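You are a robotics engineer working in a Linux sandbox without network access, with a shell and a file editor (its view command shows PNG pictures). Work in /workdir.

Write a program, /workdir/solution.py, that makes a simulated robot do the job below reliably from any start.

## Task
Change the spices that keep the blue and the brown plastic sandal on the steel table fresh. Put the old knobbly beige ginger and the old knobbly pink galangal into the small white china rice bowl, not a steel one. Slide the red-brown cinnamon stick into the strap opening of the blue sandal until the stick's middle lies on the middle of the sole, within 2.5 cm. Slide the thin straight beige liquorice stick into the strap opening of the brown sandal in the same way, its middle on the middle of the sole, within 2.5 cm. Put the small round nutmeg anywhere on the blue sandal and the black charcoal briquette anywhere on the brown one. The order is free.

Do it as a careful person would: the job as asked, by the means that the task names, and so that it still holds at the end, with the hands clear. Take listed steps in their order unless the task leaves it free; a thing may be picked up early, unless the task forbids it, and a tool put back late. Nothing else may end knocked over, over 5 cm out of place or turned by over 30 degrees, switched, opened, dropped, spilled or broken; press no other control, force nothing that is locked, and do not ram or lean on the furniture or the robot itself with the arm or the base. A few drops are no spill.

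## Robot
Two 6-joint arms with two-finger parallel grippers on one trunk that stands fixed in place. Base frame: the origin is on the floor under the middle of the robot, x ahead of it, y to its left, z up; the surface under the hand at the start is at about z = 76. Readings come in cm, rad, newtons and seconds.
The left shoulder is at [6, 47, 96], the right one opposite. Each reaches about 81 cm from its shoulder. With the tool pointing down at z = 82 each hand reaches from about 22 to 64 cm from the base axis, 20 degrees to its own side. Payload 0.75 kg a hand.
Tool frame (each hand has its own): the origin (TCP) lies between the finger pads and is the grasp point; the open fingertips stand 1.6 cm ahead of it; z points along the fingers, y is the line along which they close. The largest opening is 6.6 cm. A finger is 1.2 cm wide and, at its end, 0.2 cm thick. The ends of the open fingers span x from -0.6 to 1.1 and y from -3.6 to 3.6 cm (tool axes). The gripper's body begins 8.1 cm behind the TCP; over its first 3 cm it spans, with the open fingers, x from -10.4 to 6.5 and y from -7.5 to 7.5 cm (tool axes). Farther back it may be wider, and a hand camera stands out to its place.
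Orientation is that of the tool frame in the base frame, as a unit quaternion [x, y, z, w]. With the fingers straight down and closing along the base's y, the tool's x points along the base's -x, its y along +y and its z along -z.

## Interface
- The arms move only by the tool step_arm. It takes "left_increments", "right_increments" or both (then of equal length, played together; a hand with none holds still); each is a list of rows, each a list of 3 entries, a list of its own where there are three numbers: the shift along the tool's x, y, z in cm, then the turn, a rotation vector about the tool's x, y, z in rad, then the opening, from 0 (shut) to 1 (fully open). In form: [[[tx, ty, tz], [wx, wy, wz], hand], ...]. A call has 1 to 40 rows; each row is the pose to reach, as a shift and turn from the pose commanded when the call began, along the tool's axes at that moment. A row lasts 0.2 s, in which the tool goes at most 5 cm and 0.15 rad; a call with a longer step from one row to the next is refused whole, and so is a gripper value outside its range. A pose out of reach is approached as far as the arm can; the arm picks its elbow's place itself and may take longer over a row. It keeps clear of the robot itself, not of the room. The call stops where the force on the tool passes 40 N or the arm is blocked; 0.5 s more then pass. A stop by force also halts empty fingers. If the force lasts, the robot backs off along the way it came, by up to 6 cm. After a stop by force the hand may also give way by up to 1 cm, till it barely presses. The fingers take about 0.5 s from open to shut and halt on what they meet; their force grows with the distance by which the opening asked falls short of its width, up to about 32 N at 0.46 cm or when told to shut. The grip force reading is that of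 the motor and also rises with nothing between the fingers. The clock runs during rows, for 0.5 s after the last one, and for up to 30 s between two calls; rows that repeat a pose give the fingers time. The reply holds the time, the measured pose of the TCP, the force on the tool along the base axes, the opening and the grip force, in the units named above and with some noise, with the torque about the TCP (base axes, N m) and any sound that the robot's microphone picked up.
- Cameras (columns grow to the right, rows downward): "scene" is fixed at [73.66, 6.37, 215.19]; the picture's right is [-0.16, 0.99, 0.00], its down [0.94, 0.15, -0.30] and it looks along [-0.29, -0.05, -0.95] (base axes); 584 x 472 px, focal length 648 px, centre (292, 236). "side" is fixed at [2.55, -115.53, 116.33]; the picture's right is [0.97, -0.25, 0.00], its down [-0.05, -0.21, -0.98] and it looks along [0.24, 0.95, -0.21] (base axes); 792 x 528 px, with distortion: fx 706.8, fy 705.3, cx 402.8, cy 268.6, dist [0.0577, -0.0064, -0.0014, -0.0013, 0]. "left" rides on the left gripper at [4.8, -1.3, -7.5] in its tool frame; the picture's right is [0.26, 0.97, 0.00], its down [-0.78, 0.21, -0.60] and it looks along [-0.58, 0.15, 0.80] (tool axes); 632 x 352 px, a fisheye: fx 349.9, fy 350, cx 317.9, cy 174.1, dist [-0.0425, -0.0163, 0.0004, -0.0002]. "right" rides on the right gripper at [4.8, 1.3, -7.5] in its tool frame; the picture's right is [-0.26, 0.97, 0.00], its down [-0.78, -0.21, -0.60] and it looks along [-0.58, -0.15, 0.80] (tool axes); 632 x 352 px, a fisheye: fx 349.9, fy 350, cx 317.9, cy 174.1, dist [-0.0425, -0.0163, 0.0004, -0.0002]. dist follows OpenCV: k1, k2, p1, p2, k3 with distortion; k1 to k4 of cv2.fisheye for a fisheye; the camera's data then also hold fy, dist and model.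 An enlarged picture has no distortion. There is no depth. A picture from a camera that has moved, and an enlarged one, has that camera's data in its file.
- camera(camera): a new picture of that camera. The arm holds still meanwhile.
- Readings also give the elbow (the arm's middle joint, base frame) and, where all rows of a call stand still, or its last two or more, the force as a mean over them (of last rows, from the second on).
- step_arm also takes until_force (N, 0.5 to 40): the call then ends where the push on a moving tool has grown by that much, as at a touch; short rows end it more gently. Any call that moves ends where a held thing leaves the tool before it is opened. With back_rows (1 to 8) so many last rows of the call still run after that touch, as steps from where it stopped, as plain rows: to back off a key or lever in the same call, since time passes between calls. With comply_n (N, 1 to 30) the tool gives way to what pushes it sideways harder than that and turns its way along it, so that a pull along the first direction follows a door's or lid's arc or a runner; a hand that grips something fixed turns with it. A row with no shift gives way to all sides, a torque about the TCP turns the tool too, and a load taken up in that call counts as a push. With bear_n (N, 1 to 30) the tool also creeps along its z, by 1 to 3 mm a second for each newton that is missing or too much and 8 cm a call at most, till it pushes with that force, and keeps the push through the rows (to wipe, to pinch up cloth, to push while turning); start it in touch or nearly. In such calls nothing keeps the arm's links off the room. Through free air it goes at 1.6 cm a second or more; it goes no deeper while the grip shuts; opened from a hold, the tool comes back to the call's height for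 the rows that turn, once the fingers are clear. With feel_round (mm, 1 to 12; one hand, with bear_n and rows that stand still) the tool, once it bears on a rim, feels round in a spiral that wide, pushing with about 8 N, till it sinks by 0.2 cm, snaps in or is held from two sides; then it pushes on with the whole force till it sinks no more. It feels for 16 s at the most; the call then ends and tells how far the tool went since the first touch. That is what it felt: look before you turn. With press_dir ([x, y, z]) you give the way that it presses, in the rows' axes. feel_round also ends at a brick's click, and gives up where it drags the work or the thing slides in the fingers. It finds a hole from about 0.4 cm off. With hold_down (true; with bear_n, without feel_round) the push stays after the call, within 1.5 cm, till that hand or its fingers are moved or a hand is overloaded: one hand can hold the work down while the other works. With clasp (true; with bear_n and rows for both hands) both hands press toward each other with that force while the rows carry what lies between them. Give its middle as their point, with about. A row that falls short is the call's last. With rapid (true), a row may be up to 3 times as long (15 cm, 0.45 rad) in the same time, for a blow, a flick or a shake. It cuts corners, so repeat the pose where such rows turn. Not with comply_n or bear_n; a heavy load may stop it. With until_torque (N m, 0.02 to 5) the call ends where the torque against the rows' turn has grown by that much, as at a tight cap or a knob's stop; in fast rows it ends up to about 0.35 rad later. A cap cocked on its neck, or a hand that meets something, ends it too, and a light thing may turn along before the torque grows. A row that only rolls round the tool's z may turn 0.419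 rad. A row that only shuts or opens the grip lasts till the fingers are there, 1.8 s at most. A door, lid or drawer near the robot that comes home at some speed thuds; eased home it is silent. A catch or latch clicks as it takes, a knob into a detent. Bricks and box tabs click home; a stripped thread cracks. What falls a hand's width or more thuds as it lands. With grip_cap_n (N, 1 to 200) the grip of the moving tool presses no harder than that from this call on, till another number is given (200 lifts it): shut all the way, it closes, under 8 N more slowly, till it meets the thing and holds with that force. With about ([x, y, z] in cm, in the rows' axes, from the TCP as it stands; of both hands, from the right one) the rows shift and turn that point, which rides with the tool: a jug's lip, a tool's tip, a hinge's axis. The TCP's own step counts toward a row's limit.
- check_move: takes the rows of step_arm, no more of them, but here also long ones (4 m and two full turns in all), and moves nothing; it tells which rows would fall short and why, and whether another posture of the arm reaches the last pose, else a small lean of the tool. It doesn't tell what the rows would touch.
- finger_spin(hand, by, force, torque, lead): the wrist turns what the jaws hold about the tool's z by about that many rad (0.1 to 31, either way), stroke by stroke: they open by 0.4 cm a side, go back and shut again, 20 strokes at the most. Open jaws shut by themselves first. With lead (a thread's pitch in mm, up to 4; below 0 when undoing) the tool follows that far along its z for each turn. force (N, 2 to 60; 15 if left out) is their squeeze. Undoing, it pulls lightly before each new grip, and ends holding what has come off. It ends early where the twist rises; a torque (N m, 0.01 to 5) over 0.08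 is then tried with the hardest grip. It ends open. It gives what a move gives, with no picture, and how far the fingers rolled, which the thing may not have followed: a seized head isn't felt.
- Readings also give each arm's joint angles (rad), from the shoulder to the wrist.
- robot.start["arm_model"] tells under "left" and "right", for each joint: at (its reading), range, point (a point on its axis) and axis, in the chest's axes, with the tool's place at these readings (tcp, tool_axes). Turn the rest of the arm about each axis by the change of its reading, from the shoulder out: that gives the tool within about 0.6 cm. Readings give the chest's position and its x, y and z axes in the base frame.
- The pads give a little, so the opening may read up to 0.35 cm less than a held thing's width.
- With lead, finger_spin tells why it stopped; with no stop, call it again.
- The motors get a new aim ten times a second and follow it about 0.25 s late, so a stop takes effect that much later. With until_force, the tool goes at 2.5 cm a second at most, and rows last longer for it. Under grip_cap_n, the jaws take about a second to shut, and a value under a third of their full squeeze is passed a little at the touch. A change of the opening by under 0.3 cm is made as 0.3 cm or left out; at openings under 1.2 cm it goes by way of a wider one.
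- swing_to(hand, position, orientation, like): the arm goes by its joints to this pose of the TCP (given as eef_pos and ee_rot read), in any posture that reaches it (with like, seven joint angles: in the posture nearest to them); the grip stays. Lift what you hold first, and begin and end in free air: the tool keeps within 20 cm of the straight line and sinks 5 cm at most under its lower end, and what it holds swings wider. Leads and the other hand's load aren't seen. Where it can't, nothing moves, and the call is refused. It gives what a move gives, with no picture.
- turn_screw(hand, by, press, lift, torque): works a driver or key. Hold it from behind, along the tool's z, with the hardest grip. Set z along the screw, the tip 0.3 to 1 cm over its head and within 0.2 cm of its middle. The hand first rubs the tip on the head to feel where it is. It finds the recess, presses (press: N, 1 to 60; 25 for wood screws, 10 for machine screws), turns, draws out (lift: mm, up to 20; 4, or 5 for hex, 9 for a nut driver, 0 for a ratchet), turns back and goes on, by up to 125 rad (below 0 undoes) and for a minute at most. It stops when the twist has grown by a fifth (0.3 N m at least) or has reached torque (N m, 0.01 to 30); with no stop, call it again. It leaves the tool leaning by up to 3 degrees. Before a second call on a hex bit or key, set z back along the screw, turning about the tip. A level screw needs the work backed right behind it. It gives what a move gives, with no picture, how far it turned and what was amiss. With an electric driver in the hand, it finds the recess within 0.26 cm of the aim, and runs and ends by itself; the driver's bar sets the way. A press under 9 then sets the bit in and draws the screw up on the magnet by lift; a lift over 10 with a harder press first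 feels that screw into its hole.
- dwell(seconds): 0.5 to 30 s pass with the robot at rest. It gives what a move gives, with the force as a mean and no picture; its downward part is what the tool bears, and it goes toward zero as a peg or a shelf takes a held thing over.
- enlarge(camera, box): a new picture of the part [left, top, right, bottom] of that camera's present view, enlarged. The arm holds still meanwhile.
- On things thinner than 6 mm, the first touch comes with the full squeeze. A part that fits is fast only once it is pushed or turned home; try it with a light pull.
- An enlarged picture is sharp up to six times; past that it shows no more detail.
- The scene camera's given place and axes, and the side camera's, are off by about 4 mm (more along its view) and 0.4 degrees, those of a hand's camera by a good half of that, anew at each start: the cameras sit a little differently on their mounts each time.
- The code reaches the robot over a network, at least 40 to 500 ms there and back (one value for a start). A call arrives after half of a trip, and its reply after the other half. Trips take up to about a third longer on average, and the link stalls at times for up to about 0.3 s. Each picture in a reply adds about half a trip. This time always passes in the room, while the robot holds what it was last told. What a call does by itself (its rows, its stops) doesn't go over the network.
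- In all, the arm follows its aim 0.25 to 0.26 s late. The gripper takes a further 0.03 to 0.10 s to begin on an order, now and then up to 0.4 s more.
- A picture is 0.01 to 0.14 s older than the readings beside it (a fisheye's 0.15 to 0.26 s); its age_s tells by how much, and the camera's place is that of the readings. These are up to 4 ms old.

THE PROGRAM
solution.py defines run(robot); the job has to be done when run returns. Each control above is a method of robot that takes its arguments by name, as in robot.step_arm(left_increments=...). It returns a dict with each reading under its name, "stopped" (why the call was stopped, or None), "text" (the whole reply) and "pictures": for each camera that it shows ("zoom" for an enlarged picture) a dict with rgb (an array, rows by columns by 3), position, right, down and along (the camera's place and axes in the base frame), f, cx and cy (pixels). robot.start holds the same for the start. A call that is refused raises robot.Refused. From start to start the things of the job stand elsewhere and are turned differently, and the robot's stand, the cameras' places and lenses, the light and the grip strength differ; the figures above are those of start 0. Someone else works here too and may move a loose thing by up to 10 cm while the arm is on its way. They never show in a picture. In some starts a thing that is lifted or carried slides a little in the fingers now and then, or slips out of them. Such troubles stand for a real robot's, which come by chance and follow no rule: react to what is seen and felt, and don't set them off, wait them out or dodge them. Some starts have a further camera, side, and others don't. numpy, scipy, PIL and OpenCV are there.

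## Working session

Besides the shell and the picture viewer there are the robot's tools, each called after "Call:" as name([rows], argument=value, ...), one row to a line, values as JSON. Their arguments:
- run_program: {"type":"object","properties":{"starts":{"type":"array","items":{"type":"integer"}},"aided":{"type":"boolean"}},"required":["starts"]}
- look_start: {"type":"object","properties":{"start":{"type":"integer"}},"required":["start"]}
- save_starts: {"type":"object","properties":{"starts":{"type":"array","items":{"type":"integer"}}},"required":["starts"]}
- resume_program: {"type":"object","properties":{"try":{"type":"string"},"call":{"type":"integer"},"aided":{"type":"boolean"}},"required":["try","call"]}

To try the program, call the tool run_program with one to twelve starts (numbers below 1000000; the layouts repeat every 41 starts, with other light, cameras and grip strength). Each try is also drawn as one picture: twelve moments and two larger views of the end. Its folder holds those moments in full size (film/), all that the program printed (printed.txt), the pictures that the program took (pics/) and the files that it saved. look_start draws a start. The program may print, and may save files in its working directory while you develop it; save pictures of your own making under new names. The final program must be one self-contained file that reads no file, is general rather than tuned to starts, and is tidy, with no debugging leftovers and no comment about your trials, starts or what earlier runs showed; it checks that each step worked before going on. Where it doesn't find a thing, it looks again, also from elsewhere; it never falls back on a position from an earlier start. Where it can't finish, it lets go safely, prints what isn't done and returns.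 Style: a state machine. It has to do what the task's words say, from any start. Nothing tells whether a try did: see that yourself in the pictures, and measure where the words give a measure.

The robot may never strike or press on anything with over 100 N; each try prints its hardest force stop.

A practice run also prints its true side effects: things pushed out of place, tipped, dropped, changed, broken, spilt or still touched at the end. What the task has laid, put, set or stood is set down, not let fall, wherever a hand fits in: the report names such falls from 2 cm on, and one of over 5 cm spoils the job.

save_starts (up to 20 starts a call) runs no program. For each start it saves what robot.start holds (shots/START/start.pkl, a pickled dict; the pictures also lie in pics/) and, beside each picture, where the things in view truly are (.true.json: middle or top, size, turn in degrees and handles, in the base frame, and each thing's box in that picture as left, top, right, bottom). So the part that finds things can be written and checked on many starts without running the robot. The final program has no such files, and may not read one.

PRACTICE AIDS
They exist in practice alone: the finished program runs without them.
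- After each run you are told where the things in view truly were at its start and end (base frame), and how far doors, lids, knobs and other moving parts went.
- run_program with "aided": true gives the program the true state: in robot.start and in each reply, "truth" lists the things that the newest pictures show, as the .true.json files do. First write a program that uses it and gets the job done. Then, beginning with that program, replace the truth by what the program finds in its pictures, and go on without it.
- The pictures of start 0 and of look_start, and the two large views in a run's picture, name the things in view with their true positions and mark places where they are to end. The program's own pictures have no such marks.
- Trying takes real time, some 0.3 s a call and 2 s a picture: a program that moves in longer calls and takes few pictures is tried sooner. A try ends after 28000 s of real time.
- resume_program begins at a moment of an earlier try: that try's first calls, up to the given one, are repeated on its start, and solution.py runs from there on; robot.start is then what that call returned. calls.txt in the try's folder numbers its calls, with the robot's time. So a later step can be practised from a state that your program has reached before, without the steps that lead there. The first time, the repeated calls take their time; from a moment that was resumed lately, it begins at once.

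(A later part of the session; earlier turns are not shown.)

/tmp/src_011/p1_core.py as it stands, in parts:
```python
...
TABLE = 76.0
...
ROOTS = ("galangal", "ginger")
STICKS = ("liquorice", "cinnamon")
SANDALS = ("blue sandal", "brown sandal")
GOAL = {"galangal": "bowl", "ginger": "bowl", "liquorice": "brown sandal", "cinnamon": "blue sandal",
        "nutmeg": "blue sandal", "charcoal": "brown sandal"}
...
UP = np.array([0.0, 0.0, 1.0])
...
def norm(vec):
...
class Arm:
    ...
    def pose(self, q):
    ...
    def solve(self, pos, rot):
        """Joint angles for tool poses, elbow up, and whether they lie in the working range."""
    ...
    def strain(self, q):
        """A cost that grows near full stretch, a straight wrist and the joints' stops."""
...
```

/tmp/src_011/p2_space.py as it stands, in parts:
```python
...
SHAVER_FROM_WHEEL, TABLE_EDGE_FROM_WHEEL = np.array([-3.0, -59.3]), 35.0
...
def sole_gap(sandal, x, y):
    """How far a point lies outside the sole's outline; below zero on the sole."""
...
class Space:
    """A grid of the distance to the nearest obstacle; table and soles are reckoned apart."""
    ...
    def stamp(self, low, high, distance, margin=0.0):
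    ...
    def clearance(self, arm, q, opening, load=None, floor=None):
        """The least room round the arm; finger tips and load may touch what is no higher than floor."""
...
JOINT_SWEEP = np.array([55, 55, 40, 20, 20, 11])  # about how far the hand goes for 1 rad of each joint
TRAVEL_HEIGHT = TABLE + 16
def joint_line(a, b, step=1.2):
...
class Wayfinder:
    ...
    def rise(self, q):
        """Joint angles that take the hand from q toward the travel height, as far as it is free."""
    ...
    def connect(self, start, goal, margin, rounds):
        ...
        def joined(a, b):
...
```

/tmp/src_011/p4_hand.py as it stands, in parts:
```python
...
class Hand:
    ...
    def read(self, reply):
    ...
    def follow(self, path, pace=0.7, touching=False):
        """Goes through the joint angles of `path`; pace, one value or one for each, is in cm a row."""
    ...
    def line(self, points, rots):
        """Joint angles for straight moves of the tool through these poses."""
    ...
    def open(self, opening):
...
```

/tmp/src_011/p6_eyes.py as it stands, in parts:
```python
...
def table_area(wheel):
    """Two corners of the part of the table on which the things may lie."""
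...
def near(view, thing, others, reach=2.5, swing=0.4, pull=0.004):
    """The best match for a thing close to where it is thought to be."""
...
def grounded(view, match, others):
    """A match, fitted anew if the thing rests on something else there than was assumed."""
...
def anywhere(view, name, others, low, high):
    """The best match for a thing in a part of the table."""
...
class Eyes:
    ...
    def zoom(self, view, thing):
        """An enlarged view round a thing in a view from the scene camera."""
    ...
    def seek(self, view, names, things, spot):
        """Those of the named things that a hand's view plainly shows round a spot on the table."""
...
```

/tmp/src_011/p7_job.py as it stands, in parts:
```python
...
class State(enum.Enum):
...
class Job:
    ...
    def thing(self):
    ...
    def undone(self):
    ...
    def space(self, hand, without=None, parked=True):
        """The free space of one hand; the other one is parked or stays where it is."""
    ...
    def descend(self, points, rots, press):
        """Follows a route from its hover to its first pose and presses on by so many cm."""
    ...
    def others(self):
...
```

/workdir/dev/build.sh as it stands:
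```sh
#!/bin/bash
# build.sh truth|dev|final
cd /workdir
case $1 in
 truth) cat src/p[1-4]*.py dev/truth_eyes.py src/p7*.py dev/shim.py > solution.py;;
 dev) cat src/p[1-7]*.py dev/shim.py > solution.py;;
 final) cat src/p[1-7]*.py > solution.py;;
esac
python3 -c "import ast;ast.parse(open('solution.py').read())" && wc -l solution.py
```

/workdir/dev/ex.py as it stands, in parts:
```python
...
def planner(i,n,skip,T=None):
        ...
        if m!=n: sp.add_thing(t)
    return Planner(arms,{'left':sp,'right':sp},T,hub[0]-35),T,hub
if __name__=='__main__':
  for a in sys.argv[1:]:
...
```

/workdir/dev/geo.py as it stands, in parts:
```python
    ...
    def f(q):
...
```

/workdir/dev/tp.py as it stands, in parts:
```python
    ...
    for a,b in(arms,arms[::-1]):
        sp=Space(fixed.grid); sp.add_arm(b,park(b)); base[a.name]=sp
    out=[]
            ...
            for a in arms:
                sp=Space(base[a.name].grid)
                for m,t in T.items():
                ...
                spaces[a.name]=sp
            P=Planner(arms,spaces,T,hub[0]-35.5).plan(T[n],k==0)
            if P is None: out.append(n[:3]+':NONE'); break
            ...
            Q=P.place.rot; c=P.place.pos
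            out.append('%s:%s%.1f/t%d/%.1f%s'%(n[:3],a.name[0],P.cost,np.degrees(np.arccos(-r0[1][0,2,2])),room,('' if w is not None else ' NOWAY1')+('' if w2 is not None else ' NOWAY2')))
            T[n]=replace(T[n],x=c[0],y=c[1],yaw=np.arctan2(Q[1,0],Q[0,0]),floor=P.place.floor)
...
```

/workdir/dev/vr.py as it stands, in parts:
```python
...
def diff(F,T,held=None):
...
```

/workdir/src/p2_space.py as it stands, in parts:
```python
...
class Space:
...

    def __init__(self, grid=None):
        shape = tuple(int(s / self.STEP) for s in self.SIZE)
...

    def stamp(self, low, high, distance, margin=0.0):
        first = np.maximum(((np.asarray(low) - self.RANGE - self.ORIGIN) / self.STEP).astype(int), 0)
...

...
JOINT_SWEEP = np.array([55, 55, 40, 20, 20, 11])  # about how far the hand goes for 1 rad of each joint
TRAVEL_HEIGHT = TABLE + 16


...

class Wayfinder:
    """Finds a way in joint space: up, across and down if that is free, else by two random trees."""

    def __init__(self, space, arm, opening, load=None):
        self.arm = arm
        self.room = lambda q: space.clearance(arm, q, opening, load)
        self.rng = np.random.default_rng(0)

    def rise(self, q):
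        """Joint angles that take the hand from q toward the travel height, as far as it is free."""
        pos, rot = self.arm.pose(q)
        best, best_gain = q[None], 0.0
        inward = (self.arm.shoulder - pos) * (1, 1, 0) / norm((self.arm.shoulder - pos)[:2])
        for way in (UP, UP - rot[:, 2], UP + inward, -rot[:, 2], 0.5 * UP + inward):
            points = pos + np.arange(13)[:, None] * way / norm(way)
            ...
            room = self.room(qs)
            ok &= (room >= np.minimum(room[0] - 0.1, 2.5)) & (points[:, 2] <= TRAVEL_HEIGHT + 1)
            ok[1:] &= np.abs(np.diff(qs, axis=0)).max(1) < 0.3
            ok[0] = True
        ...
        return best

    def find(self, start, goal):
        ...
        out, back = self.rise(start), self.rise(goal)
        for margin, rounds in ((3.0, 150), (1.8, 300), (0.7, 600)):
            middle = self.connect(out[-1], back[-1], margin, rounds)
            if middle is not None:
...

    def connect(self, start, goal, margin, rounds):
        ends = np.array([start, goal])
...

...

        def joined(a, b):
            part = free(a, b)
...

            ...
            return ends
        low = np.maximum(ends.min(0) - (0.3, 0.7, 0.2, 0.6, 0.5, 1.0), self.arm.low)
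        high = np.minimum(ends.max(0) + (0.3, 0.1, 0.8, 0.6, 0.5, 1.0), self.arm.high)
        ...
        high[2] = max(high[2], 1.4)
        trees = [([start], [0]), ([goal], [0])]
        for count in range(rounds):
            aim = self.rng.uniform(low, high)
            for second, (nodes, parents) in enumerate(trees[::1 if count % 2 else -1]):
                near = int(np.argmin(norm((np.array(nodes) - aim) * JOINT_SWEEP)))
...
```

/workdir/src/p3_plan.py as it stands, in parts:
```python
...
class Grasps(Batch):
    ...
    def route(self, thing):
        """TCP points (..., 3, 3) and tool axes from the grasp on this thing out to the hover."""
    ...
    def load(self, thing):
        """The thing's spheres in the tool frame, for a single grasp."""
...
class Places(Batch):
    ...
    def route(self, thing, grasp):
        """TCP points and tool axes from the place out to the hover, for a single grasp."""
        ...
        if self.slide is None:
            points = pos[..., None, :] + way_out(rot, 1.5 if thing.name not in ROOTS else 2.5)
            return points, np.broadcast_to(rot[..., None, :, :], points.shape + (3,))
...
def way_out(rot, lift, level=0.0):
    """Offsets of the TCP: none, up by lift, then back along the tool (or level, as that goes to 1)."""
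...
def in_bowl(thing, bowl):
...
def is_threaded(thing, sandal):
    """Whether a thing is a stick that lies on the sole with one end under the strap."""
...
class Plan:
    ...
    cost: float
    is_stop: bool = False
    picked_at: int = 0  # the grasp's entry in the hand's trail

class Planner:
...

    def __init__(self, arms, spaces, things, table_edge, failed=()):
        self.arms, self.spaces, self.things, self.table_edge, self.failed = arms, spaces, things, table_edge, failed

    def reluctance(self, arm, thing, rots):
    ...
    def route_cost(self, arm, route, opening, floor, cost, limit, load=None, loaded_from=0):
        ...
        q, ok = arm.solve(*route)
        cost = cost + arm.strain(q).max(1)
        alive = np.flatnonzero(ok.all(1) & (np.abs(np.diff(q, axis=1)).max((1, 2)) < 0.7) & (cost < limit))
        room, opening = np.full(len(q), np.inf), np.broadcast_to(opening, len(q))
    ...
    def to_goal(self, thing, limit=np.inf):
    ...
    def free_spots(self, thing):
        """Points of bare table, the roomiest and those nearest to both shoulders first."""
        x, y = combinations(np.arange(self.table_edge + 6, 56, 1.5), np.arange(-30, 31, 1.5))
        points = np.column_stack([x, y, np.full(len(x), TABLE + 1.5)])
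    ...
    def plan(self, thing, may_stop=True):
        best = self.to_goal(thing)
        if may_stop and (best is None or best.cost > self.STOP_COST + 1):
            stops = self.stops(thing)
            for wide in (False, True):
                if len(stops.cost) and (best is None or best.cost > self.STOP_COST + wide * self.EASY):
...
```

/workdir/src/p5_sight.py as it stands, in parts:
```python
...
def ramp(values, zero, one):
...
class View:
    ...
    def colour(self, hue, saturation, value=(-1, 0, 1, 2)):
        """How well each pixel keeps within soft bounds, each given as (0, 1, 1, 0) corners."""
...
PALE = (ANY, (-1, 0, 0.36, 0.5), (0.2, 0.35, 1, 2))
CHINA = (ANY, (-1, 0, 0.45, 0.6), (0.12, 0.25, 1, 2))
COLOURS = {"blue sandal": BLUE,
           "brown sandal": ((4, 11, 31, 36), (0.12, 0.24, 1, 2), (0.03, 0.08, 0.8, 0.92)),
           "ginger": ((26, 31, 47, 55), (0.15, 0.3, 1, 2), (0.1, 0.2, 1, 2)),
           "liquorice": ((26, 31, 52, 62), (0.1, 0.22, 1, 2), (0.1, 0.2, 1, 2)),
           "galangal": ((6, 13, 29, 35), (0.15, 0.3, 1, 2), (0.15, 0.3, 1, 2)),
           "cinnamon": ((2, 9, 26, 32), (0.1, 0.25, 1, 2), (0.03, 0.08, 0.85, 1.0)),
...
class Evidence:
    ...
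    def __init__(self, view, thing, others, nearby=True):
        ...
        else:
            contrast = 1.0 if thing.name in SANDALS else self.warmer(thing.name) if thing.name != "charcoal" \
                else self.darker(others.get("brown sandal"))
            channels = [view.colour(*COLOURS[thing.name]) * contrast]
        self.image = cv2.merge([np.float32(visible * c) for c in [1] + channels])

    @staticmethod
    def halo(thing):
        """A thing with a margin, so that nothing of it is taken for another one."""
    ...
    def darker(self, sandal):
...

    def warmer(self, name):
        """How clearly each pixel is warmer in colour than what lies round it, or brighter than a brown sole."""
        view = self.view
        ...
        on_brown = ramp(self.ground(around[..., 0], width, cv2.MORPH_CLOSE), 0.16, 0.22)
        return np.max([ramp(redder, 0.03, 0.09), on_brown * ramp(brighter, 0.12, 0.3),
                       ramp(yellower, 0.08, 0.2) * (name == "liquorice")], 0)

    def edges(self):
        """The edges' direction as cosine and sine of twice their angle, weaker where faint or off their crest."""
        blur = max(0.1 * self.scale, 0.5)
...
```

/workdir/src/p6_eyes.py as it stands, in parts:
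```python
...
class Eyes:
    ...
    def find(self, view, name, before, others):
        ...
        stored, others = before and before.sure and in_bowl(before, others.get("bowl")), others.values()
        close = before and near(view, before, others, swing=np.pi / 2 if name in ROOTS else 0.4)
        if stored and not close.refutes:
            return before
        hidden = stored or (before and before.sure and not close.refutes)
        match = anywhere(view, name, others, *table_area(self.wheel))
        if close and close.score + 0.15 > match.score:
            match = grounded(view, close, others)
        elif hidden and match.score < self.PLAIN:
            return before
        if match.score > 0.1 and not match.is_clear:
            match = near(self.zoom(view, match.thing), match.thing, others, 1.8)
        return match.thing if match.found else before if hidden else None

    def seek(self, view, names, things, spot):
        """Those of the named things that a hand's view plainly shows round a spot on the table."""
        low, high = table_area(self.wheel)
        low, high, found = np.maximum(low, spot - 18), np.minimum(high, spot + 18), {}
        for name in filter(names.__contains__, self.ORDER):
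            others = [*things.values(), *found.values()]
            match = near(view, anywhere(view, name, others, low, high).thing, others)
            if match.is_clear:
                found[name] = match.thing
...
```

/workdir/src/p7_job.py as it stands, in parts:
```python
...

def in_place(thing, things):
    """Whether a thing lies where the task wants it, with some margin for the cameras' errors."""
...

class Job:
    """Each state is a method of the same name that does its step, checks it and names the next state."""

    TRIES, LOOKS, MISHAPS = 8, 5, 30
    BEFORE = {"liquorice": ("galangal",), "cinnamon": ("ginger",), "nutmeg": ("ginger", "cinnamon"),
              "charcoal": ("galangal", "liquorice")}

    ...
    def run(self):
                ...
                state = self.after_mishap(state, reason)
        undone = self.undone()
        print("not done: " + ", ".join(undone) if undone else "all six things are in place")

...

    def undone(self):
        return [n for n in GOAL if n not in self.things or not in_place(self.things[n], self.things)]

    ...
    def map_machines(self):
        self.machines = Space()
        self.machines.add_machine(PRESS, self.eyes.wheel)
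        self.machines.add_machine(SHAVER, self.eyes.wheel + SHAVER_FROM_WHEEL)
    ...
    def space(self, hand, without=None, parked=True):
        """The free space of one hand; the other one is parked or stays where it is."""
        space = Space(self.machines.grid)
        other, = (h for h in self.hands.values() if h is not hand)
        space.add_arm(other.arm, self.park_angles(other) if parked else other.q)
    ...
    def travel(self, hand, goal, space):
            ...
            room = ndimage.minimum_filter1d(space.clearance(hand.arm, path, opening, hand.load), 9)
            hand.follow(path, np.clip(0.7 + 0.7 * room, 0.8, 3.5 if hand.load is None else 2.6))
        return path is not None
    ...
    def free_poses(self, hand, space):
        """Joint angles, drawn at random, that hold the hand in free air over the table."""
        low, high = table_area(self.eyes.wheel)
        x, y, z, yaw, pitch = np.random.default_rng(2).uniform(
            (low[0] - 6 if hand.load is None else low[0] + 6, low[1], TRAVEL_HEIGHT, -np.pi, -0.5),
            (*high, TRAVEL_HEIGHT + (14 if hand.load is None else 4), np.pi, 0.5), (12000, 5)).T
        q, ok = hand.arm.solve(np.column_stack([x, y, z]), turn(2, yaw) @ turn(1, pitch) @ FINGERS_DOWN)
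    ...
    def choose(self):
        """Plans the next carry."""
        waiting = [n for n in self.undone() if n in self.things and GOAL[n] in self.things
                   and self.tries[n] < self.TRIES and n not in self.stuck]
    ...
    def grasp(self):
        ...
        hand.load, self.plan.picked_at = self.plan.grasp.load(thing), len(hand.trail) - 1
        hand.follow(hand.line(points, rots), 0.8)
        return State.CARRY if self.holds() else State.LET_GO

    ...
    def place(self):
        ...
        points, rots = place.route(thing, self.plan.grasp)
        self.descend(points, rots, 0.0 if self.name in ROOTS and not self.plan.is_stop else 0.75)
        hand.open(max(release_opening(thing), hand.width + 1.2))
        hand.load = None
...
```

View /workdir/view/a.png

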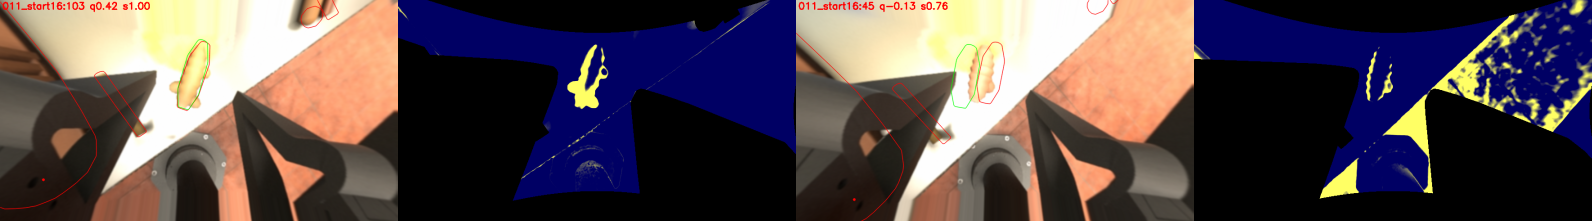

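```bash
cd /workdir; python - <<'E'
def sub(p,*pairs):
    s=open(p).read()
    for a,b in pairs:
        assert s.count(a)==1,(p,s.count(a),a)
        s=s.replace(a,b)
    open(p,'w').write(s)
open('/workdir/dev/sub.py','w').write('''def sub(p,*pairs):
    p='/workdir/src/'+[f for f in __import__('os').listdir('/workdir/src') if f.startswith(p)][0]
    s=open(p).read()
    for a,b in pairs:
        if isinstance(a,tuple):
            assert s.count(a[0])==1,(p,s.count(a[0]),a[0]); i=s.index(a[0]); a=s[i:s.index(a[1],i)]
        assert s.count(a)==1,(p,s.count(a),a)
        s=s.replace(a,b)
    open(p,'w').write(s)
''')
exec(open('/workdir/dev/sub.py').read())
sub('p5',(("        else:\n            contrast = 1.0","        self.image = cv2.merge"),'''        elif thing.name in SANDALS:
            channels = [view.colour(*COLOURS[thing.name])]
        elif thing.name == "charcoal":
            channels = [view.colour(*COLOURS[thing.name]) * self.darker(others.get("brown sandal"))]
        else:
            channels = [self.warm(thing.name, nearby)]
'''),
('''    def warmer(self, name):
        """How clearly each pixel is warmer in colour than what lies round it, or brighter than a brown sole."""''',
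'''    def warm(self, name, nearby):
        """How well each pixel has a spice's colour and is warmer than what lies round it, or brighter than a brown sole.

        In glare the red is cut off, and a light spice shows merely yellow."""'''),
(("        return np.max([ramp(redder","\n    def edges"),'''        yellow = ramp(yellower, 0.08, 0.2)
        contrast = np.max([ramp(redder, 0.03, 0.09), on_brown * ramp(brighter, 0.12, 0.3), yellow * (name == "liquorice")], 0)
        glare = view.colour(*GLARING) * yellow * (nearby and name in ROOTS + ("liquorice",))
        return np.maximum(view.colour(*COLOURS[name]) * contrast, glare)
'''),
('CHINA = (','GLARING = ((25, 32, 58, 64), (0.05, 0.12, 1, 2), (0.9, 0.96, 1, 2))\nCHINA = ('))
sub('p6',(("        close = before and near(view, before","    def seek("),'''        close = before and near(view, before, others, swing=np.pi / 2 if name in ROOTS else 0.4)
        if stored and not close.refutes:
            return before
        hidden = stored or (before and before.sure and not close.refutes)
        close = close and self.sharpened(view, grounded(view, close, others), others)
        match = anywhere(view, name, others, *table_area(self.wheel))
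        if close and close.score + 0.15 > match.score:
            match = close
        elif hidden and match.score < self.PLAIN:
            return before
        else:
            match = self.sharpened(view, match, others)
        return match.thing if match.found else before if hidden else None

    def sharpened(self, view, match, others):
        """A match from the scene camera, fitted anew to an enlarged picture if it is in doubt."""
        if match.score < 0.1 or match.is_clear:
            return match
        return near(self.zoom(view, match.thing), match.thing, others, 1.8)

'''))
sub('p2',(('''    def __init__(self, grid=None):''','''    def stamp('''),'''    def __init__(self, table_edge):
        self.grid = np.full([int(s / self.STEP) for s in self.SIZE], self.RANGE, np.float32)
        self.table_edge, self.sandals = table_edge, []

'''),
(('''class Wayfinder:''','''    def rise('''),'''class Wayfinder:
    """Finds a way in joint space: up, across and down if that is free, else by two random trees.

    A load is kept low and well over the table, so that it stays within reach should it slip."""

    def __init__(self, space, arm, opening, load=None):
        self.arm, self.loaded = arm, load is not None
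        self.room = lambda q: space.clearance(arm, q, opening, load)
        self.height = travel_height(load)
        self.front = space.table_edge + EDGE_MARGIN if self.loaded else -np.inf
        self.rng = np.random.default_rng(0)

'''),
('''TRAVEL_HEIGHT = TABLE + 16
''','''EDGE_MARGIN = 7.0


def travel_height(load):
    """The TCP's height on its way, empty or with a load given by its spheres in the tool frame."""
    return TABLE + (16 if load is None else 8.5 + (load[:, 2] + load[:, 3]).max())
'''),
('''inward, -rot[:, 2], 0.5 * UP + inward):''','''inward, -rot[:, 2], 0.5 * UP + inward, UP - inward):'''),
('''(points[:, 2] <= TRAVEL_HEIGHT + 1)
''','''(points[:, 2] <= self.height + 1)
            ok &= points[:, 0] >= min(pos[0], self.front) - 0.3
'''),
('''        for margin, rounds in ((3.0, 150), (1.8, 300), (0.7, 600)):
            middle = self.connect(out[-1], back[-1], margin, rounds)''','''        for margin, leeway, rounds in ((3.0, 1.0, 150), (1.8, 3.0, 300), (0.7, 4.0, 400), (0.7, 12.0, 400)):
            middle = self.connect(out[-1], back[-1], margin, leeway, rounds)'''),
(('''    def connect(self''','''        def joined('''),'''    def connect(self, start, goal, margin, leeway, rounds):
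        """Corners of a way that keeps a margin from all obstacles and within a leeway of the travel height."""
        ends = np.array([start, goal])
        end_room = self.room(ends) - 0.15
        end_x, _, end_z = self.arm.pose(ends)[0].T
        lowest = min(end_z.min(), self.height) - min(leeway, 5)
        highest = max(end_z.max(), self.height) + 2 * leeway if self.loaded else np.inf

        def free(a, b):
            """The part of the line from a toward b that is free."""
            qs = joint_line(a, b)
            x, _, z = self.arm.pose(qs)[0].T
            away = np.maximum(norm((qs[:, None] - ends) * JOINT_SWEEP) - 2, 0)
            ok = self.room(qs) >= np.minimum(margin, (end_room + 0.1 * away).min(1))
            ok &= (z >= lowest) & (z <= highest)
            ok &= x >= np.minimum(self.front, (end_x + 0.25 * away).min(1)) - leeway + 0.5
            return qs if ok.all() else qs[:max(int(np.argmin(ok)) - 1, 0)]

'''),
(('''        low = np.maximum(ends.min(0)''','''            for second, (nodes'''),'''        trees = [([start], [0]), ([goal], [0])]
        for count, aim in enumerate(self.aims(ends, leeway)[:rounds]):
'''),
('''    @staticmethod
    def branch(''','''    def aims(self, ends, leeway):
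        """Joint angles, drawn at random, toward which the trees grow."""
        low = np.maximum(ends.min(0) - (0.3, 0.7, 0.2, 0.6, 0.5, 1.0), self.arm.low)
        high = np.minimum(ends.max(0) + (0.3, 0.1, 0.8, 0.6, 0.5, 1.0), self.arm.high)
        low[2], high[2] = max(low[2], 0.9), max(high[2], 1.4)
        q = self.rng.uniform(low, high, (3000, 6))
        if not self.loaded:
            return q
        pos, rot = self.arm.pose(q)
        pos[:, 2] = self.height + leeway * self.rng.uniform(-0.3, 1.5, len(q))
        q, ok = self.arm.solve(pos, rot)
        return q[ok & (pos[:, 0] > self.front - leeway)]

    @staticmethod
    def branch('''))
sub('p3',
('''    def __init__(self, arms, spaces, things, table_edge, failed=()):
        self.arms, self.spaces, self.things, self.table_edge, self.failed = arms, spaces, things, table_edge, failed
''','''    def __init__(self, arms, spaces, things, failed=()):
        self.arms, self.spaces, self.things, self.failed = arms, spaces, things, failed
        self.front = next(iter(spaces.values())).table_edge + EDGE_MARGIN
'''),
("        cost = cost + arm.strain(q).max(1)\n","        cost = cost + arm.strain(q).max(1) + 0.4 * np.maximum(self.front - 3 - route[0][:, -1, 0], 0)\n"),
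("np.arange(self.table_edge + 6, 56, 1.5)","np.arange(self.front - 1, 56, 1.5)"),
("way_out(rot, 1.5 if thing.name not in ROOTS else 2.5)","way_out(rot, 2.5 if thing.name in ROOTS else 0.8 if thing.name in STICKS else 1.5)"),
('''    is_stop: bool = False
''','''    is_stop: bool = False  # the place is on the table, on the way to the goal
    is_nudge: bool = False  # the thing is under the strap and is only slid further
'''),
('''        best = self.to_goal(thing)
        if may_stop''','''        best = self.to_goal(thing)
        if is_threaded(thing, self.things[GOAL[thing.name]]):
            return best and replace(best, is_nudge=True)
        if may_stop'''))
sub('p7',
(('''def in_place(''','''class Job:'''),'''def in_place(thing, things, tolerance):
    """Whether a thing lies where the task wants it; a stick may be off by the tolerance."""
    goal = things.get(GOAL[thing.name])
    if goal is None:
        return False
    if thing.name in ROOTS:
        return in_bowl(thing, goal)
    if thing.name in STICKS:
        return norm(thing.xy - goal.xy) < tolerance and is_threaded(thing, goal)
    return sole_gap(goal, thing.x, thing.y) < -0.8


'''),
("    TRIES, LOOKS, MISHAPS = 8, 5, 30\n","    TRIES, LOOKS, MISHAPS = 8, 5, 30\n    TOLERANCE, AIMED_AT = 2.5, 1.7  # for the sticks: the task's, and that with a margin for the cameras\n"),
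("undone = self.undone()\n","undone = self.undone(self.TOLERANCE)\n"),
("    def undone(self):\n        return [n for n in GOAL if n not in self.things or not in_place(self.things[n], self.things)]",
 "    def undone(self, tolerance):\n        return [n for n in GOAL if n not in self.things or not in_place(self.things[n], self.things, tolerance)]"),
("for n in self.undone() if","for n in self.undone(self.AIMED_AT) if"),
("self.machines = Space()\n","self.machines = Space(self.eyes.wheel[0] - TABLE_EDGE_FROM_WHEEL)\n"),
("space = Space(self.machines.grid)\n","space = copy.deepcopy(self.machines)\n"),
(", self.things,\n                       self.eyes.wheel[0] - TABLE_EDGE_FROM_WHEEL, self.failed_grasps[name])",", self.things,\n                       self.failed_grasps[name])"),
("else 2.6))","else 2.2))"),
('''            (low[0] - 6 if hand.load is None else low[0] + 6, low[1], TRAVEL_HEIGHT, -np.pi, -0.5),
            (*high, TRAVEL_HEIGHT + (14 if hand.load is None else 4), np.pi, 0.5), (12000, 5)).T''',
'''            (low[0] - 6 if hand.load is None else low[0] + EDGE_MARGIN, low[1], height, -np.pi, -0.5),
            (*high, height + (14 if hand.load is None else 2), np.pi, 0.5), (12000, 5)).T'''),
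("        low, high = table_area(self.eyes.wheel)\n        x, y, z, yaw","        (low, high), height = table_area(self.eyes.wheel), travel_height(hand.load)\n        x, y, z, yaw"),
('''        hand.follow(hand.line(points, rots), 0.8)
        return State.CARRY if''','''        if self.plan.is_nudge:
            hand.follow(hand.line([points[0], points[0] + 0.8 * UP], rots))
            return State.PLACE
        hand.follow(hand.line(points, rots), 0.8)
        return State.CARRY if'''),
('''        self.descend(points, rots, 0.0 if self.name in ROOTS and not self.plan.is_stop else 0.75)
''','''        steps = 2 if self.plan.is_nudge else len(points)
        self.descend(points[:steps], rots[:steps], 0.0 if self.name in ROOTS and not self.plan.is_stop else 0.75)
'''))
E
sed -i 's/Space()/Space(hub[0]-35)/g; s/sp=Space(fixed.grid)/sp=copy.deepcopy(fixed)/; s/sp=Space(base\[a.name\].grid)/sp=copy.deepcopy(base[a.name])/; s/,T,hub\[0\]-35.5)/,T)/; s/,T,hub\[0\]-35),T,hub/,T),T,hub/' dev/tp.py dev/lim.py dev/ex.py dev/hard.py
python - <<'E'
p='/workdir/dev/tp.py'; s=open(p).read()
s=s.replace("('' if w2 is not None else ' NOWAY2')","(' NOWAY2' if w2 is None else way(a,w2,hub))")
s=s.replace("if __name__","""def way(a,w,hub):
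    p=a.pose(w)[0]; e=p[:,0]-hub[0]+35; far=np.minimum(norm(p-p[0]),norm(p-p[-1]))>10
    L=norm(np.diff(p,axis=0)).sum()
    return ''.join([' e%.0f'%e[far].min() if far.any() and e[far].min()<4 else '',' z%.0f'%(p[:,2].max()-TABLE) if p[:,2].max()>TABLE+18 else '',' L%.0f'%L if L>1.6*norm(p[0]-p[-1])+20 else ''])
if __name__""",1)
open(p,'w').write(s)
E
export OMP_NUM_THREADS=1; (python dev/tp.py $(seq 0 15) > /tmp/a.txt 2>&1 & python dev/tp.py $(seq 16 30) > /tmp/b.txt 2>&1; wait); cat /tmp/a.txt /tmp/b.txt; python dev/rv.py 011_start16:103 011_start16:45
```

```text
0 gal:l1.9/t10/1.0 gin:r4.3/t10/2.8 gin:l0.2/t10/1.4 liq:l0.2/t19/2.4 cin:r0.2/t19/2.4 nut:r0.7/t19/2.5 cha:l1.6/t50/1.3 2s
1 gal:l2.8/t0/0.7 gin:l0.8/t19/1.2 liq:l0.1/t10/1.7 cin:r0.1/t10/2.1 nut:r0.1/t10/2.4 cha:l0.4/t29/2.3 1s
2 gal:l1.9/t10/1.0 gin:l1.2/t29/1.7 liq:l3.3/t12/1.5 cin:r0.2/t19/2.4 nut:l0.2/t19/2.1 cha:l0.0/t10/3.8 1s
3 gal:l3.1/t24/0.9 gin:r5.8/t0/2.9 gin:l1.8/t30/1.5 liq:r3.7/t1/1.1 cin:r0.1/t10/2.1 nut:r0.0/t10/1.9 cha:l1.8/t50/1.4 4s
4 gal:l2.9/t29/0.7 gin:r6.5/t19/1.4 gin:l1.9/t19/1.0 liq:l0.4/t19/1.8 cin:r1.7/t16/1.6 nut:r0.9/t30/1.8 cha:l0.8/t29/1.5 3s
5 gal:l13.7/t31/0.1 gin:l1.5/t40/1.4 liq:l7.3/t12/0.5 cin:r0.4/t10/2.0 nut:r0.9/t29/2.2 cha:l5.0/t40/1.6 9s
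6 gal:l11.7/t30/0.2 gin:r6.3/t12/2.7 gin:l1.9/t19/1.0 liq:l6.5/t25/0.4 cin:r0.4/t19/2.0 nut:r0.0/t10/1.8 cha:l1.5/t40/1.3 15s
7 gal:l5.1/t11/0.2 gin:l5.1/t50/0.9 liq:r1.2/t10/1.6 cin:r0.5/t0/1.2 nut:r0.0/t0/2.1 cha:l1.8/t40/1.3 6s
8 gal:r3.0/t9/0.7 gin:r0.9/t19/1.2 liq:r0.2/t19/1.8 cin:r0.5/t0/1.2 nut:r0.2/t19/2.5 cha:l0.8/t40/2.1 2s
9 gal:NONE gin:r5.7/t0/3.0 gin:l1.7/t10/1.0 liq:r12.2/t10/0.1 cin:r0.2/t10/2.1 nut:r0.0/t0/2.9 cha:l7.2/t50/1.0 24s
10 gal:l4.4/t20/0.7 gin:r4.2/t10/2.0 gin:l0.1/t0/1.5 liq:l2.8/t0/1.4 cin:r0.6/t19/2.0 nut:r0.3/t19/2.5 cha:l0.4/t19/3.8 2s
11 gal:l2.8/t0/0.7 gin:l2.2/t29/0.8 liq:l0.1/t10/1.7 cin:r0.4/t10/2.0 nut:l0.7/t19/1.8 cha:l2.4/t50/0.9 1s
12 gal:l15.9/t35/0.1 gal:l1.9/t10/1.0 gin:l2.5/t40/1.4 liq:l9.7/t34/0.1 cin:r0.7/t19/2.0 nut:r0.0/t10/2.8 cha:l2.6/t59/1.2 15s
13 gal:l6.8/t32/0.3 gin:l1.0/t19/1.2 liq:l4.2/t18/0.9 cin:r0.5/t10/2.0 nut:r0.0/t10/2.8 cha:l0.9/t40/2.7 3s
14 gal:l2.2/t19/1.0 gin:r11.6/t34/0.3 gin:l0.1/t0/1.5 liq:l2.2/t6/1.6 cin:r9.0/t30/0.1 nut:r1.6/t19/1.5 cha:l0.2/t19/2.2 21s
15 gal:l2.2/t19/0.9 gin:r2.8/t25/0.9 liq:r0.2/t19/2.4 cin:r3.0/t10/0.8 nut:r0.8/t30/1.8 cha:l1.2/t40/1.9 1s
16 gal:r11.1/t27/1.6 gal:l5.9/t40/0.2 gin:r12.2/t34/1.1 gin:l4.1/t38/0.5 liq:r3.7/t1/1.3 cin:r4.4/t10/1.2 nut:r1.6/t19/1.6 cha:l0.7/t40/2.2 7s
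17 gal:r2.9/t29/0.7 gin:r0.8/t0/1.6 liq:r3.6/t38/1.2 L113 cin:r0.6/t0/1.2 nut:r0.1/t10/2.8 cha:r0.2/t19/3.8 1s
18 gal:l7.0/t39/0.2 gin:r6.1/t19/2.6 gin:l1.9/t19/1.0 liq:r1.5/t40/1.2 cin:r1.6/t40/1.6 nut:r0.1/t10/2.8 cha:l1.3/t50/1.6 5s
19 gal:l1.9/t10/1.0 gin:r4.2/t0/2.7 gin:l0.2/t10/1.5 liq:r0.6/t29/1.7 cin:r0.1/t10/2.1 nut:r0.3/t19/2.4 cha:l6.6/t73/0.4 3s
20 gal:l3.7/t28/0.7 gin:r4.0/t29/0.6 liq:r1.0/t19/1.7 cin:r0.3/t10/2.1 nut:r0.0/t0/2.9 cha:l5.0/t64/0.8 2s
21 gal:r5.3/t24/0.2 gin:r1.1/t10/1.4 liq:r1.9/t0/1.3 cin:r0.3/t10/1.8 nut:r0.0/t0/2.9 cha:r3.3/t60/1.2 3s
22 gal:l2.8/t0/0.7 gin:l1.4/t19/1.0 liq:l0.1/t10/1.7 cin:r0.3/t10/2.0 nut:r0.0/t10/2.8 cha:l7.0/t70/0.2 1s
23 gal:l1.9/t19/1.0 gin:r1.5/t10/1.4 liq:r0.5/t10/1.6 cin:r0.7/t10/2.1 nut:r0.0/t0/2.9 cha:l1.4/t50/1.9 1s
24 gal:l1.8/t10/1.0 gin:r4.9/t29/0.7 liq:l0.4/t19/1.4 cin:r2.4/t12/1.3 nut:r1.5/t40/1.5 L68 cha:l1.3/t50/1.6 2s
25 gal:l4.3/t33/0.4 gin:r7.0/t30/1.3 gin:l1.9/t19/1.0 liq:r0.1/t10/1.7 cin:r2.7/t21/0.9 nut:r1.0/t30/1.8 cha:r0.8/t40/2.7 L45 5s
26 gal:r6.8/t22/0.1 gin:r4.5/t30/0.6 liq:r2.9/t0/1.2 cin:r3.5/t16/0.8 nut:r1.5/t30/1.2 cha:r1.1/t40/1.6 L61 4s
27 gal:l3.3/t29/0.7 gin:r4.7/t10/2.8 gin:l0.6/t10/1.4 liq:r1.3/t10/1.6 cin:r0.2/t10/2.1 nut:r0.0/t0/2.9 cha:l0.7/t29/1.8 2s
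28 gal:l6.2/t31/0.5 gin:l0.1/t0/1.5 liq:l4.6/t18/0.7 cin:r0.6/t29/1.7 nut:l0.0/t0/2.9 cha:l1.1/t40/1.7 4s
29 gal:l3.0/t24/0.7 gin:l4.9/t47/1.0 liq:l2.6/t14/1.1 cin:r1.3/t29/1.7 nut:r0.7/t21/2.2 cha:l1.6/t50/1.3 3s
30 gal:r2.9/t0/0.7 gin:r2.6/t30/1.3 liq:r0.3/t10/1.6 cin:r2.2/t16/1.1 nut:r1.4/t30/1.3 cha:r0.7/t29/2.5 1s
011_start16:103 AIM {'gin': '0.7/1.0', 'nut': '0.8/0.5'}
011_start16:45 AIM {'gal': '0.5/1.0'}
```

```bash
cd /workdir; dev/build.sh dev; python -m pyflakes solution.py 2>/dev/null | head; timeout 500 python dev/fake.py 1 2>&1 | tail -5
```

```text
2114 solution.py
Traceback (most recent call last):
  File "/workdir/dev/fake.py", line 73, in <module>
    print({n:bool(in_place(F.T[n],F.T)) for n in GOAL})
                  ~~~~~~~~^^^^^^^^^^^^
TypeError: in_place() missing 1 required positional argument: 'tolerance'
```

Call:
run_program(starts=[6,12,14,26], aided=true)

```text
start 6: the program ran to its end; ended at 472 s after 206 calls; force stops 0; side effects: none; picture: runs/012_start6/film.png
truly, at the start (base frame, cm): ginger piece middle [54.7, -11.5, 78.8], turned -131.0 degrees; green-flowered rice bowl middle [36.1, 39.1, 78.8], turned -137.0 degrees; galangal piece middle [65.8, 15.1, 78.9], turned 4.0 degrees; cinnamon piece middle [32.9, -12.6, 76.5], turned -180.0 degrees; plastic sandal middle [59.5, -6.0, 79.0], turned 49.0 degrees; liquorice piece middle [33.3, 1.1, 76.5], turned 180.0 degrees; plastic sandal middle [58.6, 14.3, 79.0], turned -176.0 degrees; nutmeg middle [34.9, -5.9, 76.9], turned -71.0 degrees; charcoal briquette middle [37.3, 19.1, 80.5], turned -161.0 degrees; coconut grater burr middle [54.4, -80.0, 97.0], turned to 0.0 degrees (shut 0.0, open 360.0); coconut half middle [49.4, -57.0, 78.5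], turned 90.0 degrees; steel bowl middle [51.9, -80.0, 79.1], turned 90.0 degrees; sugar cane press wheel middle [61.4, 30.0, 103.4], turned to 0.0 degrees (shut 0.0, open 360.0); ice shaver wheel middle [58.4, -42.4, 116.0], turned to 1.8 degrees (shut 0.0, open 360.0); coconut half middle [64.4, -57.0, 78.5], turned 90.0 degrees; coconut grater middle [69.9, -80.0, 92.0], turned -90.0 degrees
truly, at the end (base frame, cm): ginger piece middle [37.8, 39.3, 79.0], turned 96.0 degrees; green-flowered rice bowl middle [36.1, 39.1, 78.8], turned -137.0 degrees; galangal piece middle [35.5, 39.1, 77.7], turned 71.0 degrees; cinnamon piece middle [59.1, -6.3, 78.3], turned 51.0 degrees; plastic sandal middle [59.2, -6.1, 79.0], turned 48.0 degrees; liquorice piece middle [59.3, 13.8, 78.3], turned -180.0 degrees; plastic sandal middle [58.6, 14.3, 79.0], turned -176.0 degrees; nutmeg middle [53.8, -12.7, 78.7], turned 120.0 degrees; charcoal briquette middle [66.5, 14.6, 82.3], turned -146.0 degrees; glass mug middle [51.6, 43.0, 82.2], turned -180.0 degrees; ice shaver wheel middle [58.4, -42.4, 116.0], turned to 1.8 degrees (shut 0.0, open 360.0); ice shaver spiked plate middle [58.4, -29.0, 106.5], turned to 1.8 degrees (shut 0.0, open 360.0); sugar cane press upper roller middle [61.4, 43.0, 105.5], turned to 0.0 degrees (shut 0.0, open 360.0); sugar cane press sprung bearing middle [61.4, 43.0, 106.3], slid to -0.0 (shut 0.0, open 1.0); sugar cane press lower roller middle [61.4, 43.0, 96.8], turned to -0.0 degrees (shut 0.0, open 360.0); coconut half middle [49.4, -57.0, 78.5], turned 90.0 degrees
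truly, parts that move: coconut grater burr turns from 0 (shut) to 360 (open) degrees: 0 at the start, 0 to 0 on the way, 0 at the end; sugar cane press wheel turns from 0 (shut) to 360 (open) degrees: 0 at the start, 0 to 0 on the way, 0 at the end; ice shaver wheel turns from 0 (shut) to 360 (open) degrees: 1.8 at the start, 1.8 to 1.8 on the way, 1.8 at the end; sugar cane press upper roller turns from 0 (shut) to 360 (open) degrees: 0 at the start, 0 to 0 on the way, 0 at the end; sugar cane press sprung bearing slides from 0 (shut) to 10 (open) mm: -0 at the start, -0 to -0 on the way, -0 at the end; sugar cane press lower roller turns from 0 (shut) to 360 (open) degrees: -0 at the start, -0 to -0 on the way, -0 at the end; ice shaver spiked plate turns from 0 (shut) to 360 (open) degrees: 1.8 at the start, 1.8 to 1.8 on the way, 1.8 at the end; ice shaver clamp slides from 0 (shut) to 85 (open) mm: 0 at the start, 0 to 0 on the way, 0 at the end
all six things are in place

start 12: the program ran to its end; ended at 386 s after 179 calls; force stops 0; side effects: none; picture: runs/012_start12/film.png
truly, at the start (base frame, cm): ginger piece middle [50.3, -6.3, 78.8], turned -178.0 degrees; green-flowered rice bowl middle [36.7, 28.5, 78.8], turned -68.0 degrees; galangal piece middle [67.4, 15.9, 78.9], turned 14.0 degrees; cinnamon piece middle [40.7, -22.5, 76.5], turned -180.0 degrees; plastic sandal middle [57.6, -6.1, 79.0], turned 2.0 degrees; liquorice piece middle [30.5, 4.9, 76.5], turned 180.0 degrees; plastic sandal middle [60.5, 13.8, 79.0], turned -166.0 degrees; nutmeg middle [35.7, -6.1, 76.9], turned 0.0 degrees; charcoal briquette middle [49.7, 28.3, 80.5], turned 100.0 degrees; sugar cane press wheel middle [61.4, 30.0, 103.4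], turned to 0.0 degrees (shut 0.0, open 360.0); ice shaver spiked plate middle [58.4, -29.0, 106.5], turned to 0.0 degrees (shut 0.0, open 360.0); ice shaver clamp middle [58.4, -29.0, 119.4], slid to 0.0 (shut 0.0, open 8.5); sugar cane press upper roller middle [61.4, 43.0, 105.5], turned to 0.0 degrees (shut 0.0, open 360.0); sugar cane press lower roller middle [61.4, 43.0, 96.8], turned to -0.0 degrees (shut 0.0, open 360.0); glass mug middle [51.6, 43.0, 82.2], turned -180.0 degrees; green-flowered soup bowl middle [56.9, -29.0, 81.1], turned 90.0 degrees
truly, at the end (base frame, cm): ginger piece middle [36.5, 28.0, 79.7], turned -119.0 degrees; green-flowered rice bowl middle [36.7, 28.5, 78.8], turned -68.0 degrees; galangal piece middle [36.5, 28.6, 77.6], turned 112.0 degrees; cinnamon piece middle [57.9, -6.5, 78.3], turned 179.0 degrees; plastic sandal middle [57.5, -6.2, 79.0], turned 2.0 degrees; liquorice piece middle [60.5, 14.0, 78.3], turned -172.0 degrees; plastic sandal middle [60.4, 14.0, 79.0], turned -166.0 degrees; nutmeg middle [49.2, -6.5, 78.7], turned -1.0 degrees; charcoal briquette middle [67.6, 16.0, 82.3], turned 60.0 degrees; glass mug middle [51.6, 43.0, 82.2], turned -180.0 degrees; ice shaver wheel middle [58.4, -42.4, 116.0], turned to 0.0 degrees (shut 0.0, open 360.0); ice shaver spiked plate middle [58.4, -29.0, 106.5], turned to 0.0 degrees (shut 0.0, open 360.0); sugar cane press upper roller middle [61.4, 43.0, 105.5], turned to 0.0 degrees (shut 0.0, open 360.0); coconut half middle [49.4, -57.0, 78.5], turned 90.0 degrees; sugar cane press lower roller middle [61.4, 43.0, 96.8], turned to -0.0 degrees (shut 0.0, open 360.0); sugar cane press wheel middle [61.4, 30.0, 103.4], turned to 0.0 degrees (shut 0.0, open 360.0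)
truly, parts that move: sugar cane press wheel turns from 0 (shut) to 360 (open) degrees: 0 at the start, 0 to 0 on the way, 0 at the end; ice shaver spiked plate turns from 0 (shut) to 360 (open) degrees: 0 at the start, 0 to 0 on the way, 0 at the end; ice shaver clamp slides from 0 (shut) to 85 (open) mm: 0 at the start, 0 to 0 on the way, 0 at the end; sugar cane press upper roller turns from 0 (shut) to 360 (open) degrees: 0 at the start, 0 to 0 on the way, 0 at the end; sugar cane press lower roller turns from 0 (shut) to 360 (open) degrees: -0 at the start, -0 to -0 on the way, -0 at the end; ice shaver wheel turns from 0 (shut) to 360 (open) degrees: 0 at the start, 0 to 0 on the way, 0 at the end
all six things are in place

start 14: the program ran to its end; ended at 464 s after 200 calls; force stops 0; side effects: none; picture: runs/012_start14/film.png
truly, at the start (base frame, cm): ginger piece middle [66.9, -12.1, 78.8], turned -10.0 degrees; green-flowered rice bowl middle [34.3, 27.8, 78.8], turned 114.0 degrees; galangal piece middle [57.6, 10.5, 78.9], turned -168.0 degrees; cinnamon piece middle [38.2, -4.6, 76.5], turned -180.0 degrees; plastic sandal middle [59.8, -10.8, 79.0], turned 170.0 degrees; liquorice piece middle [32.1, 7.5, 76.5], turned -180.0 degrees; plastic sandal middle [64.6, 12.4, 79.0], turned 12.0 degrees; nutmeg middle [42.9, -10.7, 76.9], turned 170.0 degrees; charcoal briquette middle [39.1, 15.0, 80.5], turned -113.0 degrees; ice shaver spiked plate middle [58.4, -29.0, 106.5], turned to 0.0 degrees (shut 0.0, open 360.0); sugar cane press wheel middle [61.4, 30.1, 103.4], turned to 0.0 degrees (shut 0.0, open 360.0); green-flowered soup bowl middle [56.9, -29.0, 81.1], turned 90.0 degrees; ice shaver clamp middle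 [58.4, -29.0, 119.4], slid to 0.0 (shut 0.0, open 8.5); sugar cane press upper roller middle [61.4, 43.0, 105.5], turned to 0.0 degrees (shut 0.0, open 360.0); sugar cane press lower roller middle [61.4, 43.0, 96.8], turned to -0.0 degrees (shut 0.0, open 360.0); ice shaver wheel middle [58.4, -42.4, 116.0], turned to 0.0 degrees (shut 0.0, open 360.0)
truly, at the end (base frame, cm): ginger piece middle [34.7, 28.8, 79.7], turned 133.0 degrees; green-flowered rice bowl middle [34.3, 27.8, 78.8], turned 114.0 degrees; galangal piece middle [34.7, 27.5, 77.7], turned -99.0 degrees; cinnamon piece middle [60.8, -11.1, 78.3], turned 171.0 degrees; plastic sandal middle [59.8, -10.8, 79.0], turned 170.0 degrees; liquorice piece middle [64.4, 12.4, 78.3], turned -175.0 degrees; plastic sandal middle [64.6, 12.6, 79.0], turned 12.0 degrees; nutmeg middle [50.3, -9.5, 78.7], turned 168.0 degrees; charcoal briquette middle [56.8, 10.4, 82.3], turned -159.0 degrees; glass mug middle [51.6, 43.0, 82.2], turned -180.0 degrees; sugar cane press upper roller middle [61.4, 43.0, 105.5], turned to 0.0 degrees (shut 0.0, open 360.0); ice shaver wheel middle [58.4, -42.4, 116.0], turned to 0.0 degrees (shut 0.0, open 360.0); sugar cane press lower roller middle [61.4, 43.0, 96.8], turned to -0.0 degrees (shut 0.0, open 360.0); ice shaver spiked plate middle [58.4, -29.0, 106.5], turned to 0.0 degrees (shut 0.0, open 360.0); coconut half middle [49.4, -57.0, 78.5], turned 90.0 degrees; sugar cane press wheel middle [61.4, 30.1, 103.4], turned to 0.0 degrees (shut 0.0, open 360.0)
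truly, parts that move: ice shaver spiked plate turns from 0 (shut) to 360 (open) degrees: 0 at the start, 0 to 0 on the way, 0 at the end; sugar cane press wheel turns from 0 (shut) to 360 (open) degrees: 0 at the start, 0 to 0 on the way, 0 at the end; ice shaver clamp slides from 0 (shut) to 85 (open) mm: 0 at the start, 0 to 0 on the way, 0 at the end; sugar cane press upper roller turns from 0 (shut) to 360 (open) degrees: 0 at the start, 0 to 0 on the way, 0 at the end; sugar cane press lower roller turns from 0 (shut) to 360 (open) degrees: -0 at the start, -0 to -0 on the way, -0 at the end; ice shaver wheel turns from 0 (shut) to 360 (open) degrees: 0 at the start, 0 to 0 on the way, 0 at the end
all six things are in place

start 26: the program ran to its end; ended at 588 s after 248 calls; force stops 0; side effects: none; picture: runs/012_start26/film.png
truly, at the start (base frame, cm): ginger piece middle [67.9, -31.7, 78.8], turned -2.0 degrees; green-flowered rice bowl middle [32.8, 16.0, 78.8], turned 3.0 degrees; galangal piece middle [55.0, -7.4, 78.9], turned 10.0 degrees; cinnamon piece middle [37.9, -40.5, 76.5], turned -180.0 degrees; plastic sandal middle [60.7, -31.5, 79.0], turned 178.0 degrees; liquorice piece middle [41.2, -20.1, 76.5], turned 180.0 degrees; plastic sandal middle [48.0, -8.9, 79.0], turned -170.0 degrees; nutmeg middle [31.3, -23.6, 76.9], turned 1.0 degrees; charcoal briquette middle [50.7, 7.3, 80.5], turned -146.0 degrees; ice shaver spiked plate middle [58.4, -49.0, 106.5], turned to 0.0 degrees (shut 0.0, open 360.0); ice shaver clamp middle [58.4, -49.0, 119.4], slid to 0.0 (shut 0.0, open 8.5); sugar cane press wheel middle [61.4, 10.0, 103.4], turned to 0.0 degrees (shut 0.0, open 360.0); green-flowered soup bowl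 middle [56.9, -49.0, 81.1], turned 90.0 degrees; sugar cane press upper roller middle [61.4, 23.0, 105.5], turned to 0.0 degrees (shut 0.0, open 360.0); sugar cane press lower roller middle [61.4, 23.0, 96.8], turned to -0.0 degrees (shut 0.0, open 360.0); glass mug middle [51.6, 23.0, 82.2], turned -180.0 degrees
truly, at the end (base frame, cm): ginger piece middle [31.2, 16.4, 79.3], turned 67.0 degrees; green-flowered rice bowl middle [32.8, 16.0, 78.8], turned 3.0 degrees; galangal piece middle [32.6, 16.2, 77.6], turned 77.0 degrees; cinnamon piece middle [61.0, -31.3, 78.3], turned -8.0 degrees; plastic sandal middle [60.8, -31.3, 79.0], turned 178.0 degrees; liquorice piece middle [48.6, -8.6, 78.3], turned 7.0 degrees; plastic sandal middle [47.9, -8.9, 79.0], turned -170.0 degrees; nutmeg middle [69.5, -30.9, 78.7], turned 155.0 degrees; charcoal briquette middle [56.5, -7.9, 82.3], turned 151.0 degrees; ice shaver spiked plate middle [58.4, -49.0, 106.5], turned to 0.0 degrees (shut 0.0, open 360.0); ice shaver clamp middle [58.4, -49.0, 119.4], slid to 0.0 (shut 0.0, open 8.5); green-flowered soup bowl middle [56.9, -49.0, 81.1], turned 90.0 degrees; glass mug middle [51.6, 23.0, 82.2], turned -180.0 degrees; sugar cane press upper roller middle [61.4, 23.0, 105.5], turned to 0.0 degrees (shut 0.0, open 360.0); sugar cane press lower roller middle [61.4, 23.0, 96.8], turned to -0.0 degrees (shut 0.0, open 360.0)
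truly, parts that move: ice shaver spiked plate turns from 0 (shut) to 360 (open) degrees: 0 at the start, 0 to 0 on the way, 0 at the end; ice shaver clamp slides from 0 (shut) to 85 (open) mm: 0 at the start, 0 to 0 on the way, 0 at the end; sugar cane press wheel turns from 0 (shut) to 360 (open) degrees: 0 at the start, 0 to 0 on the way, 0 at the end; sugar cane press upper roller turns from 0 (shut) to 360 (open) degrees: 0 at the start, 0 to 0 on the way, 0 at the end; sugar cane press lower roller turns from 0 (shut) to 360 (open) degrees: -0 at the start, -0 to -0 on the way, -0 at the end; ice shaver wheel turns from 0 (shut) to 360 (open) degrees: 0 at the start, 0 to 0 on the way, 0 at the end
all six things are in place
```

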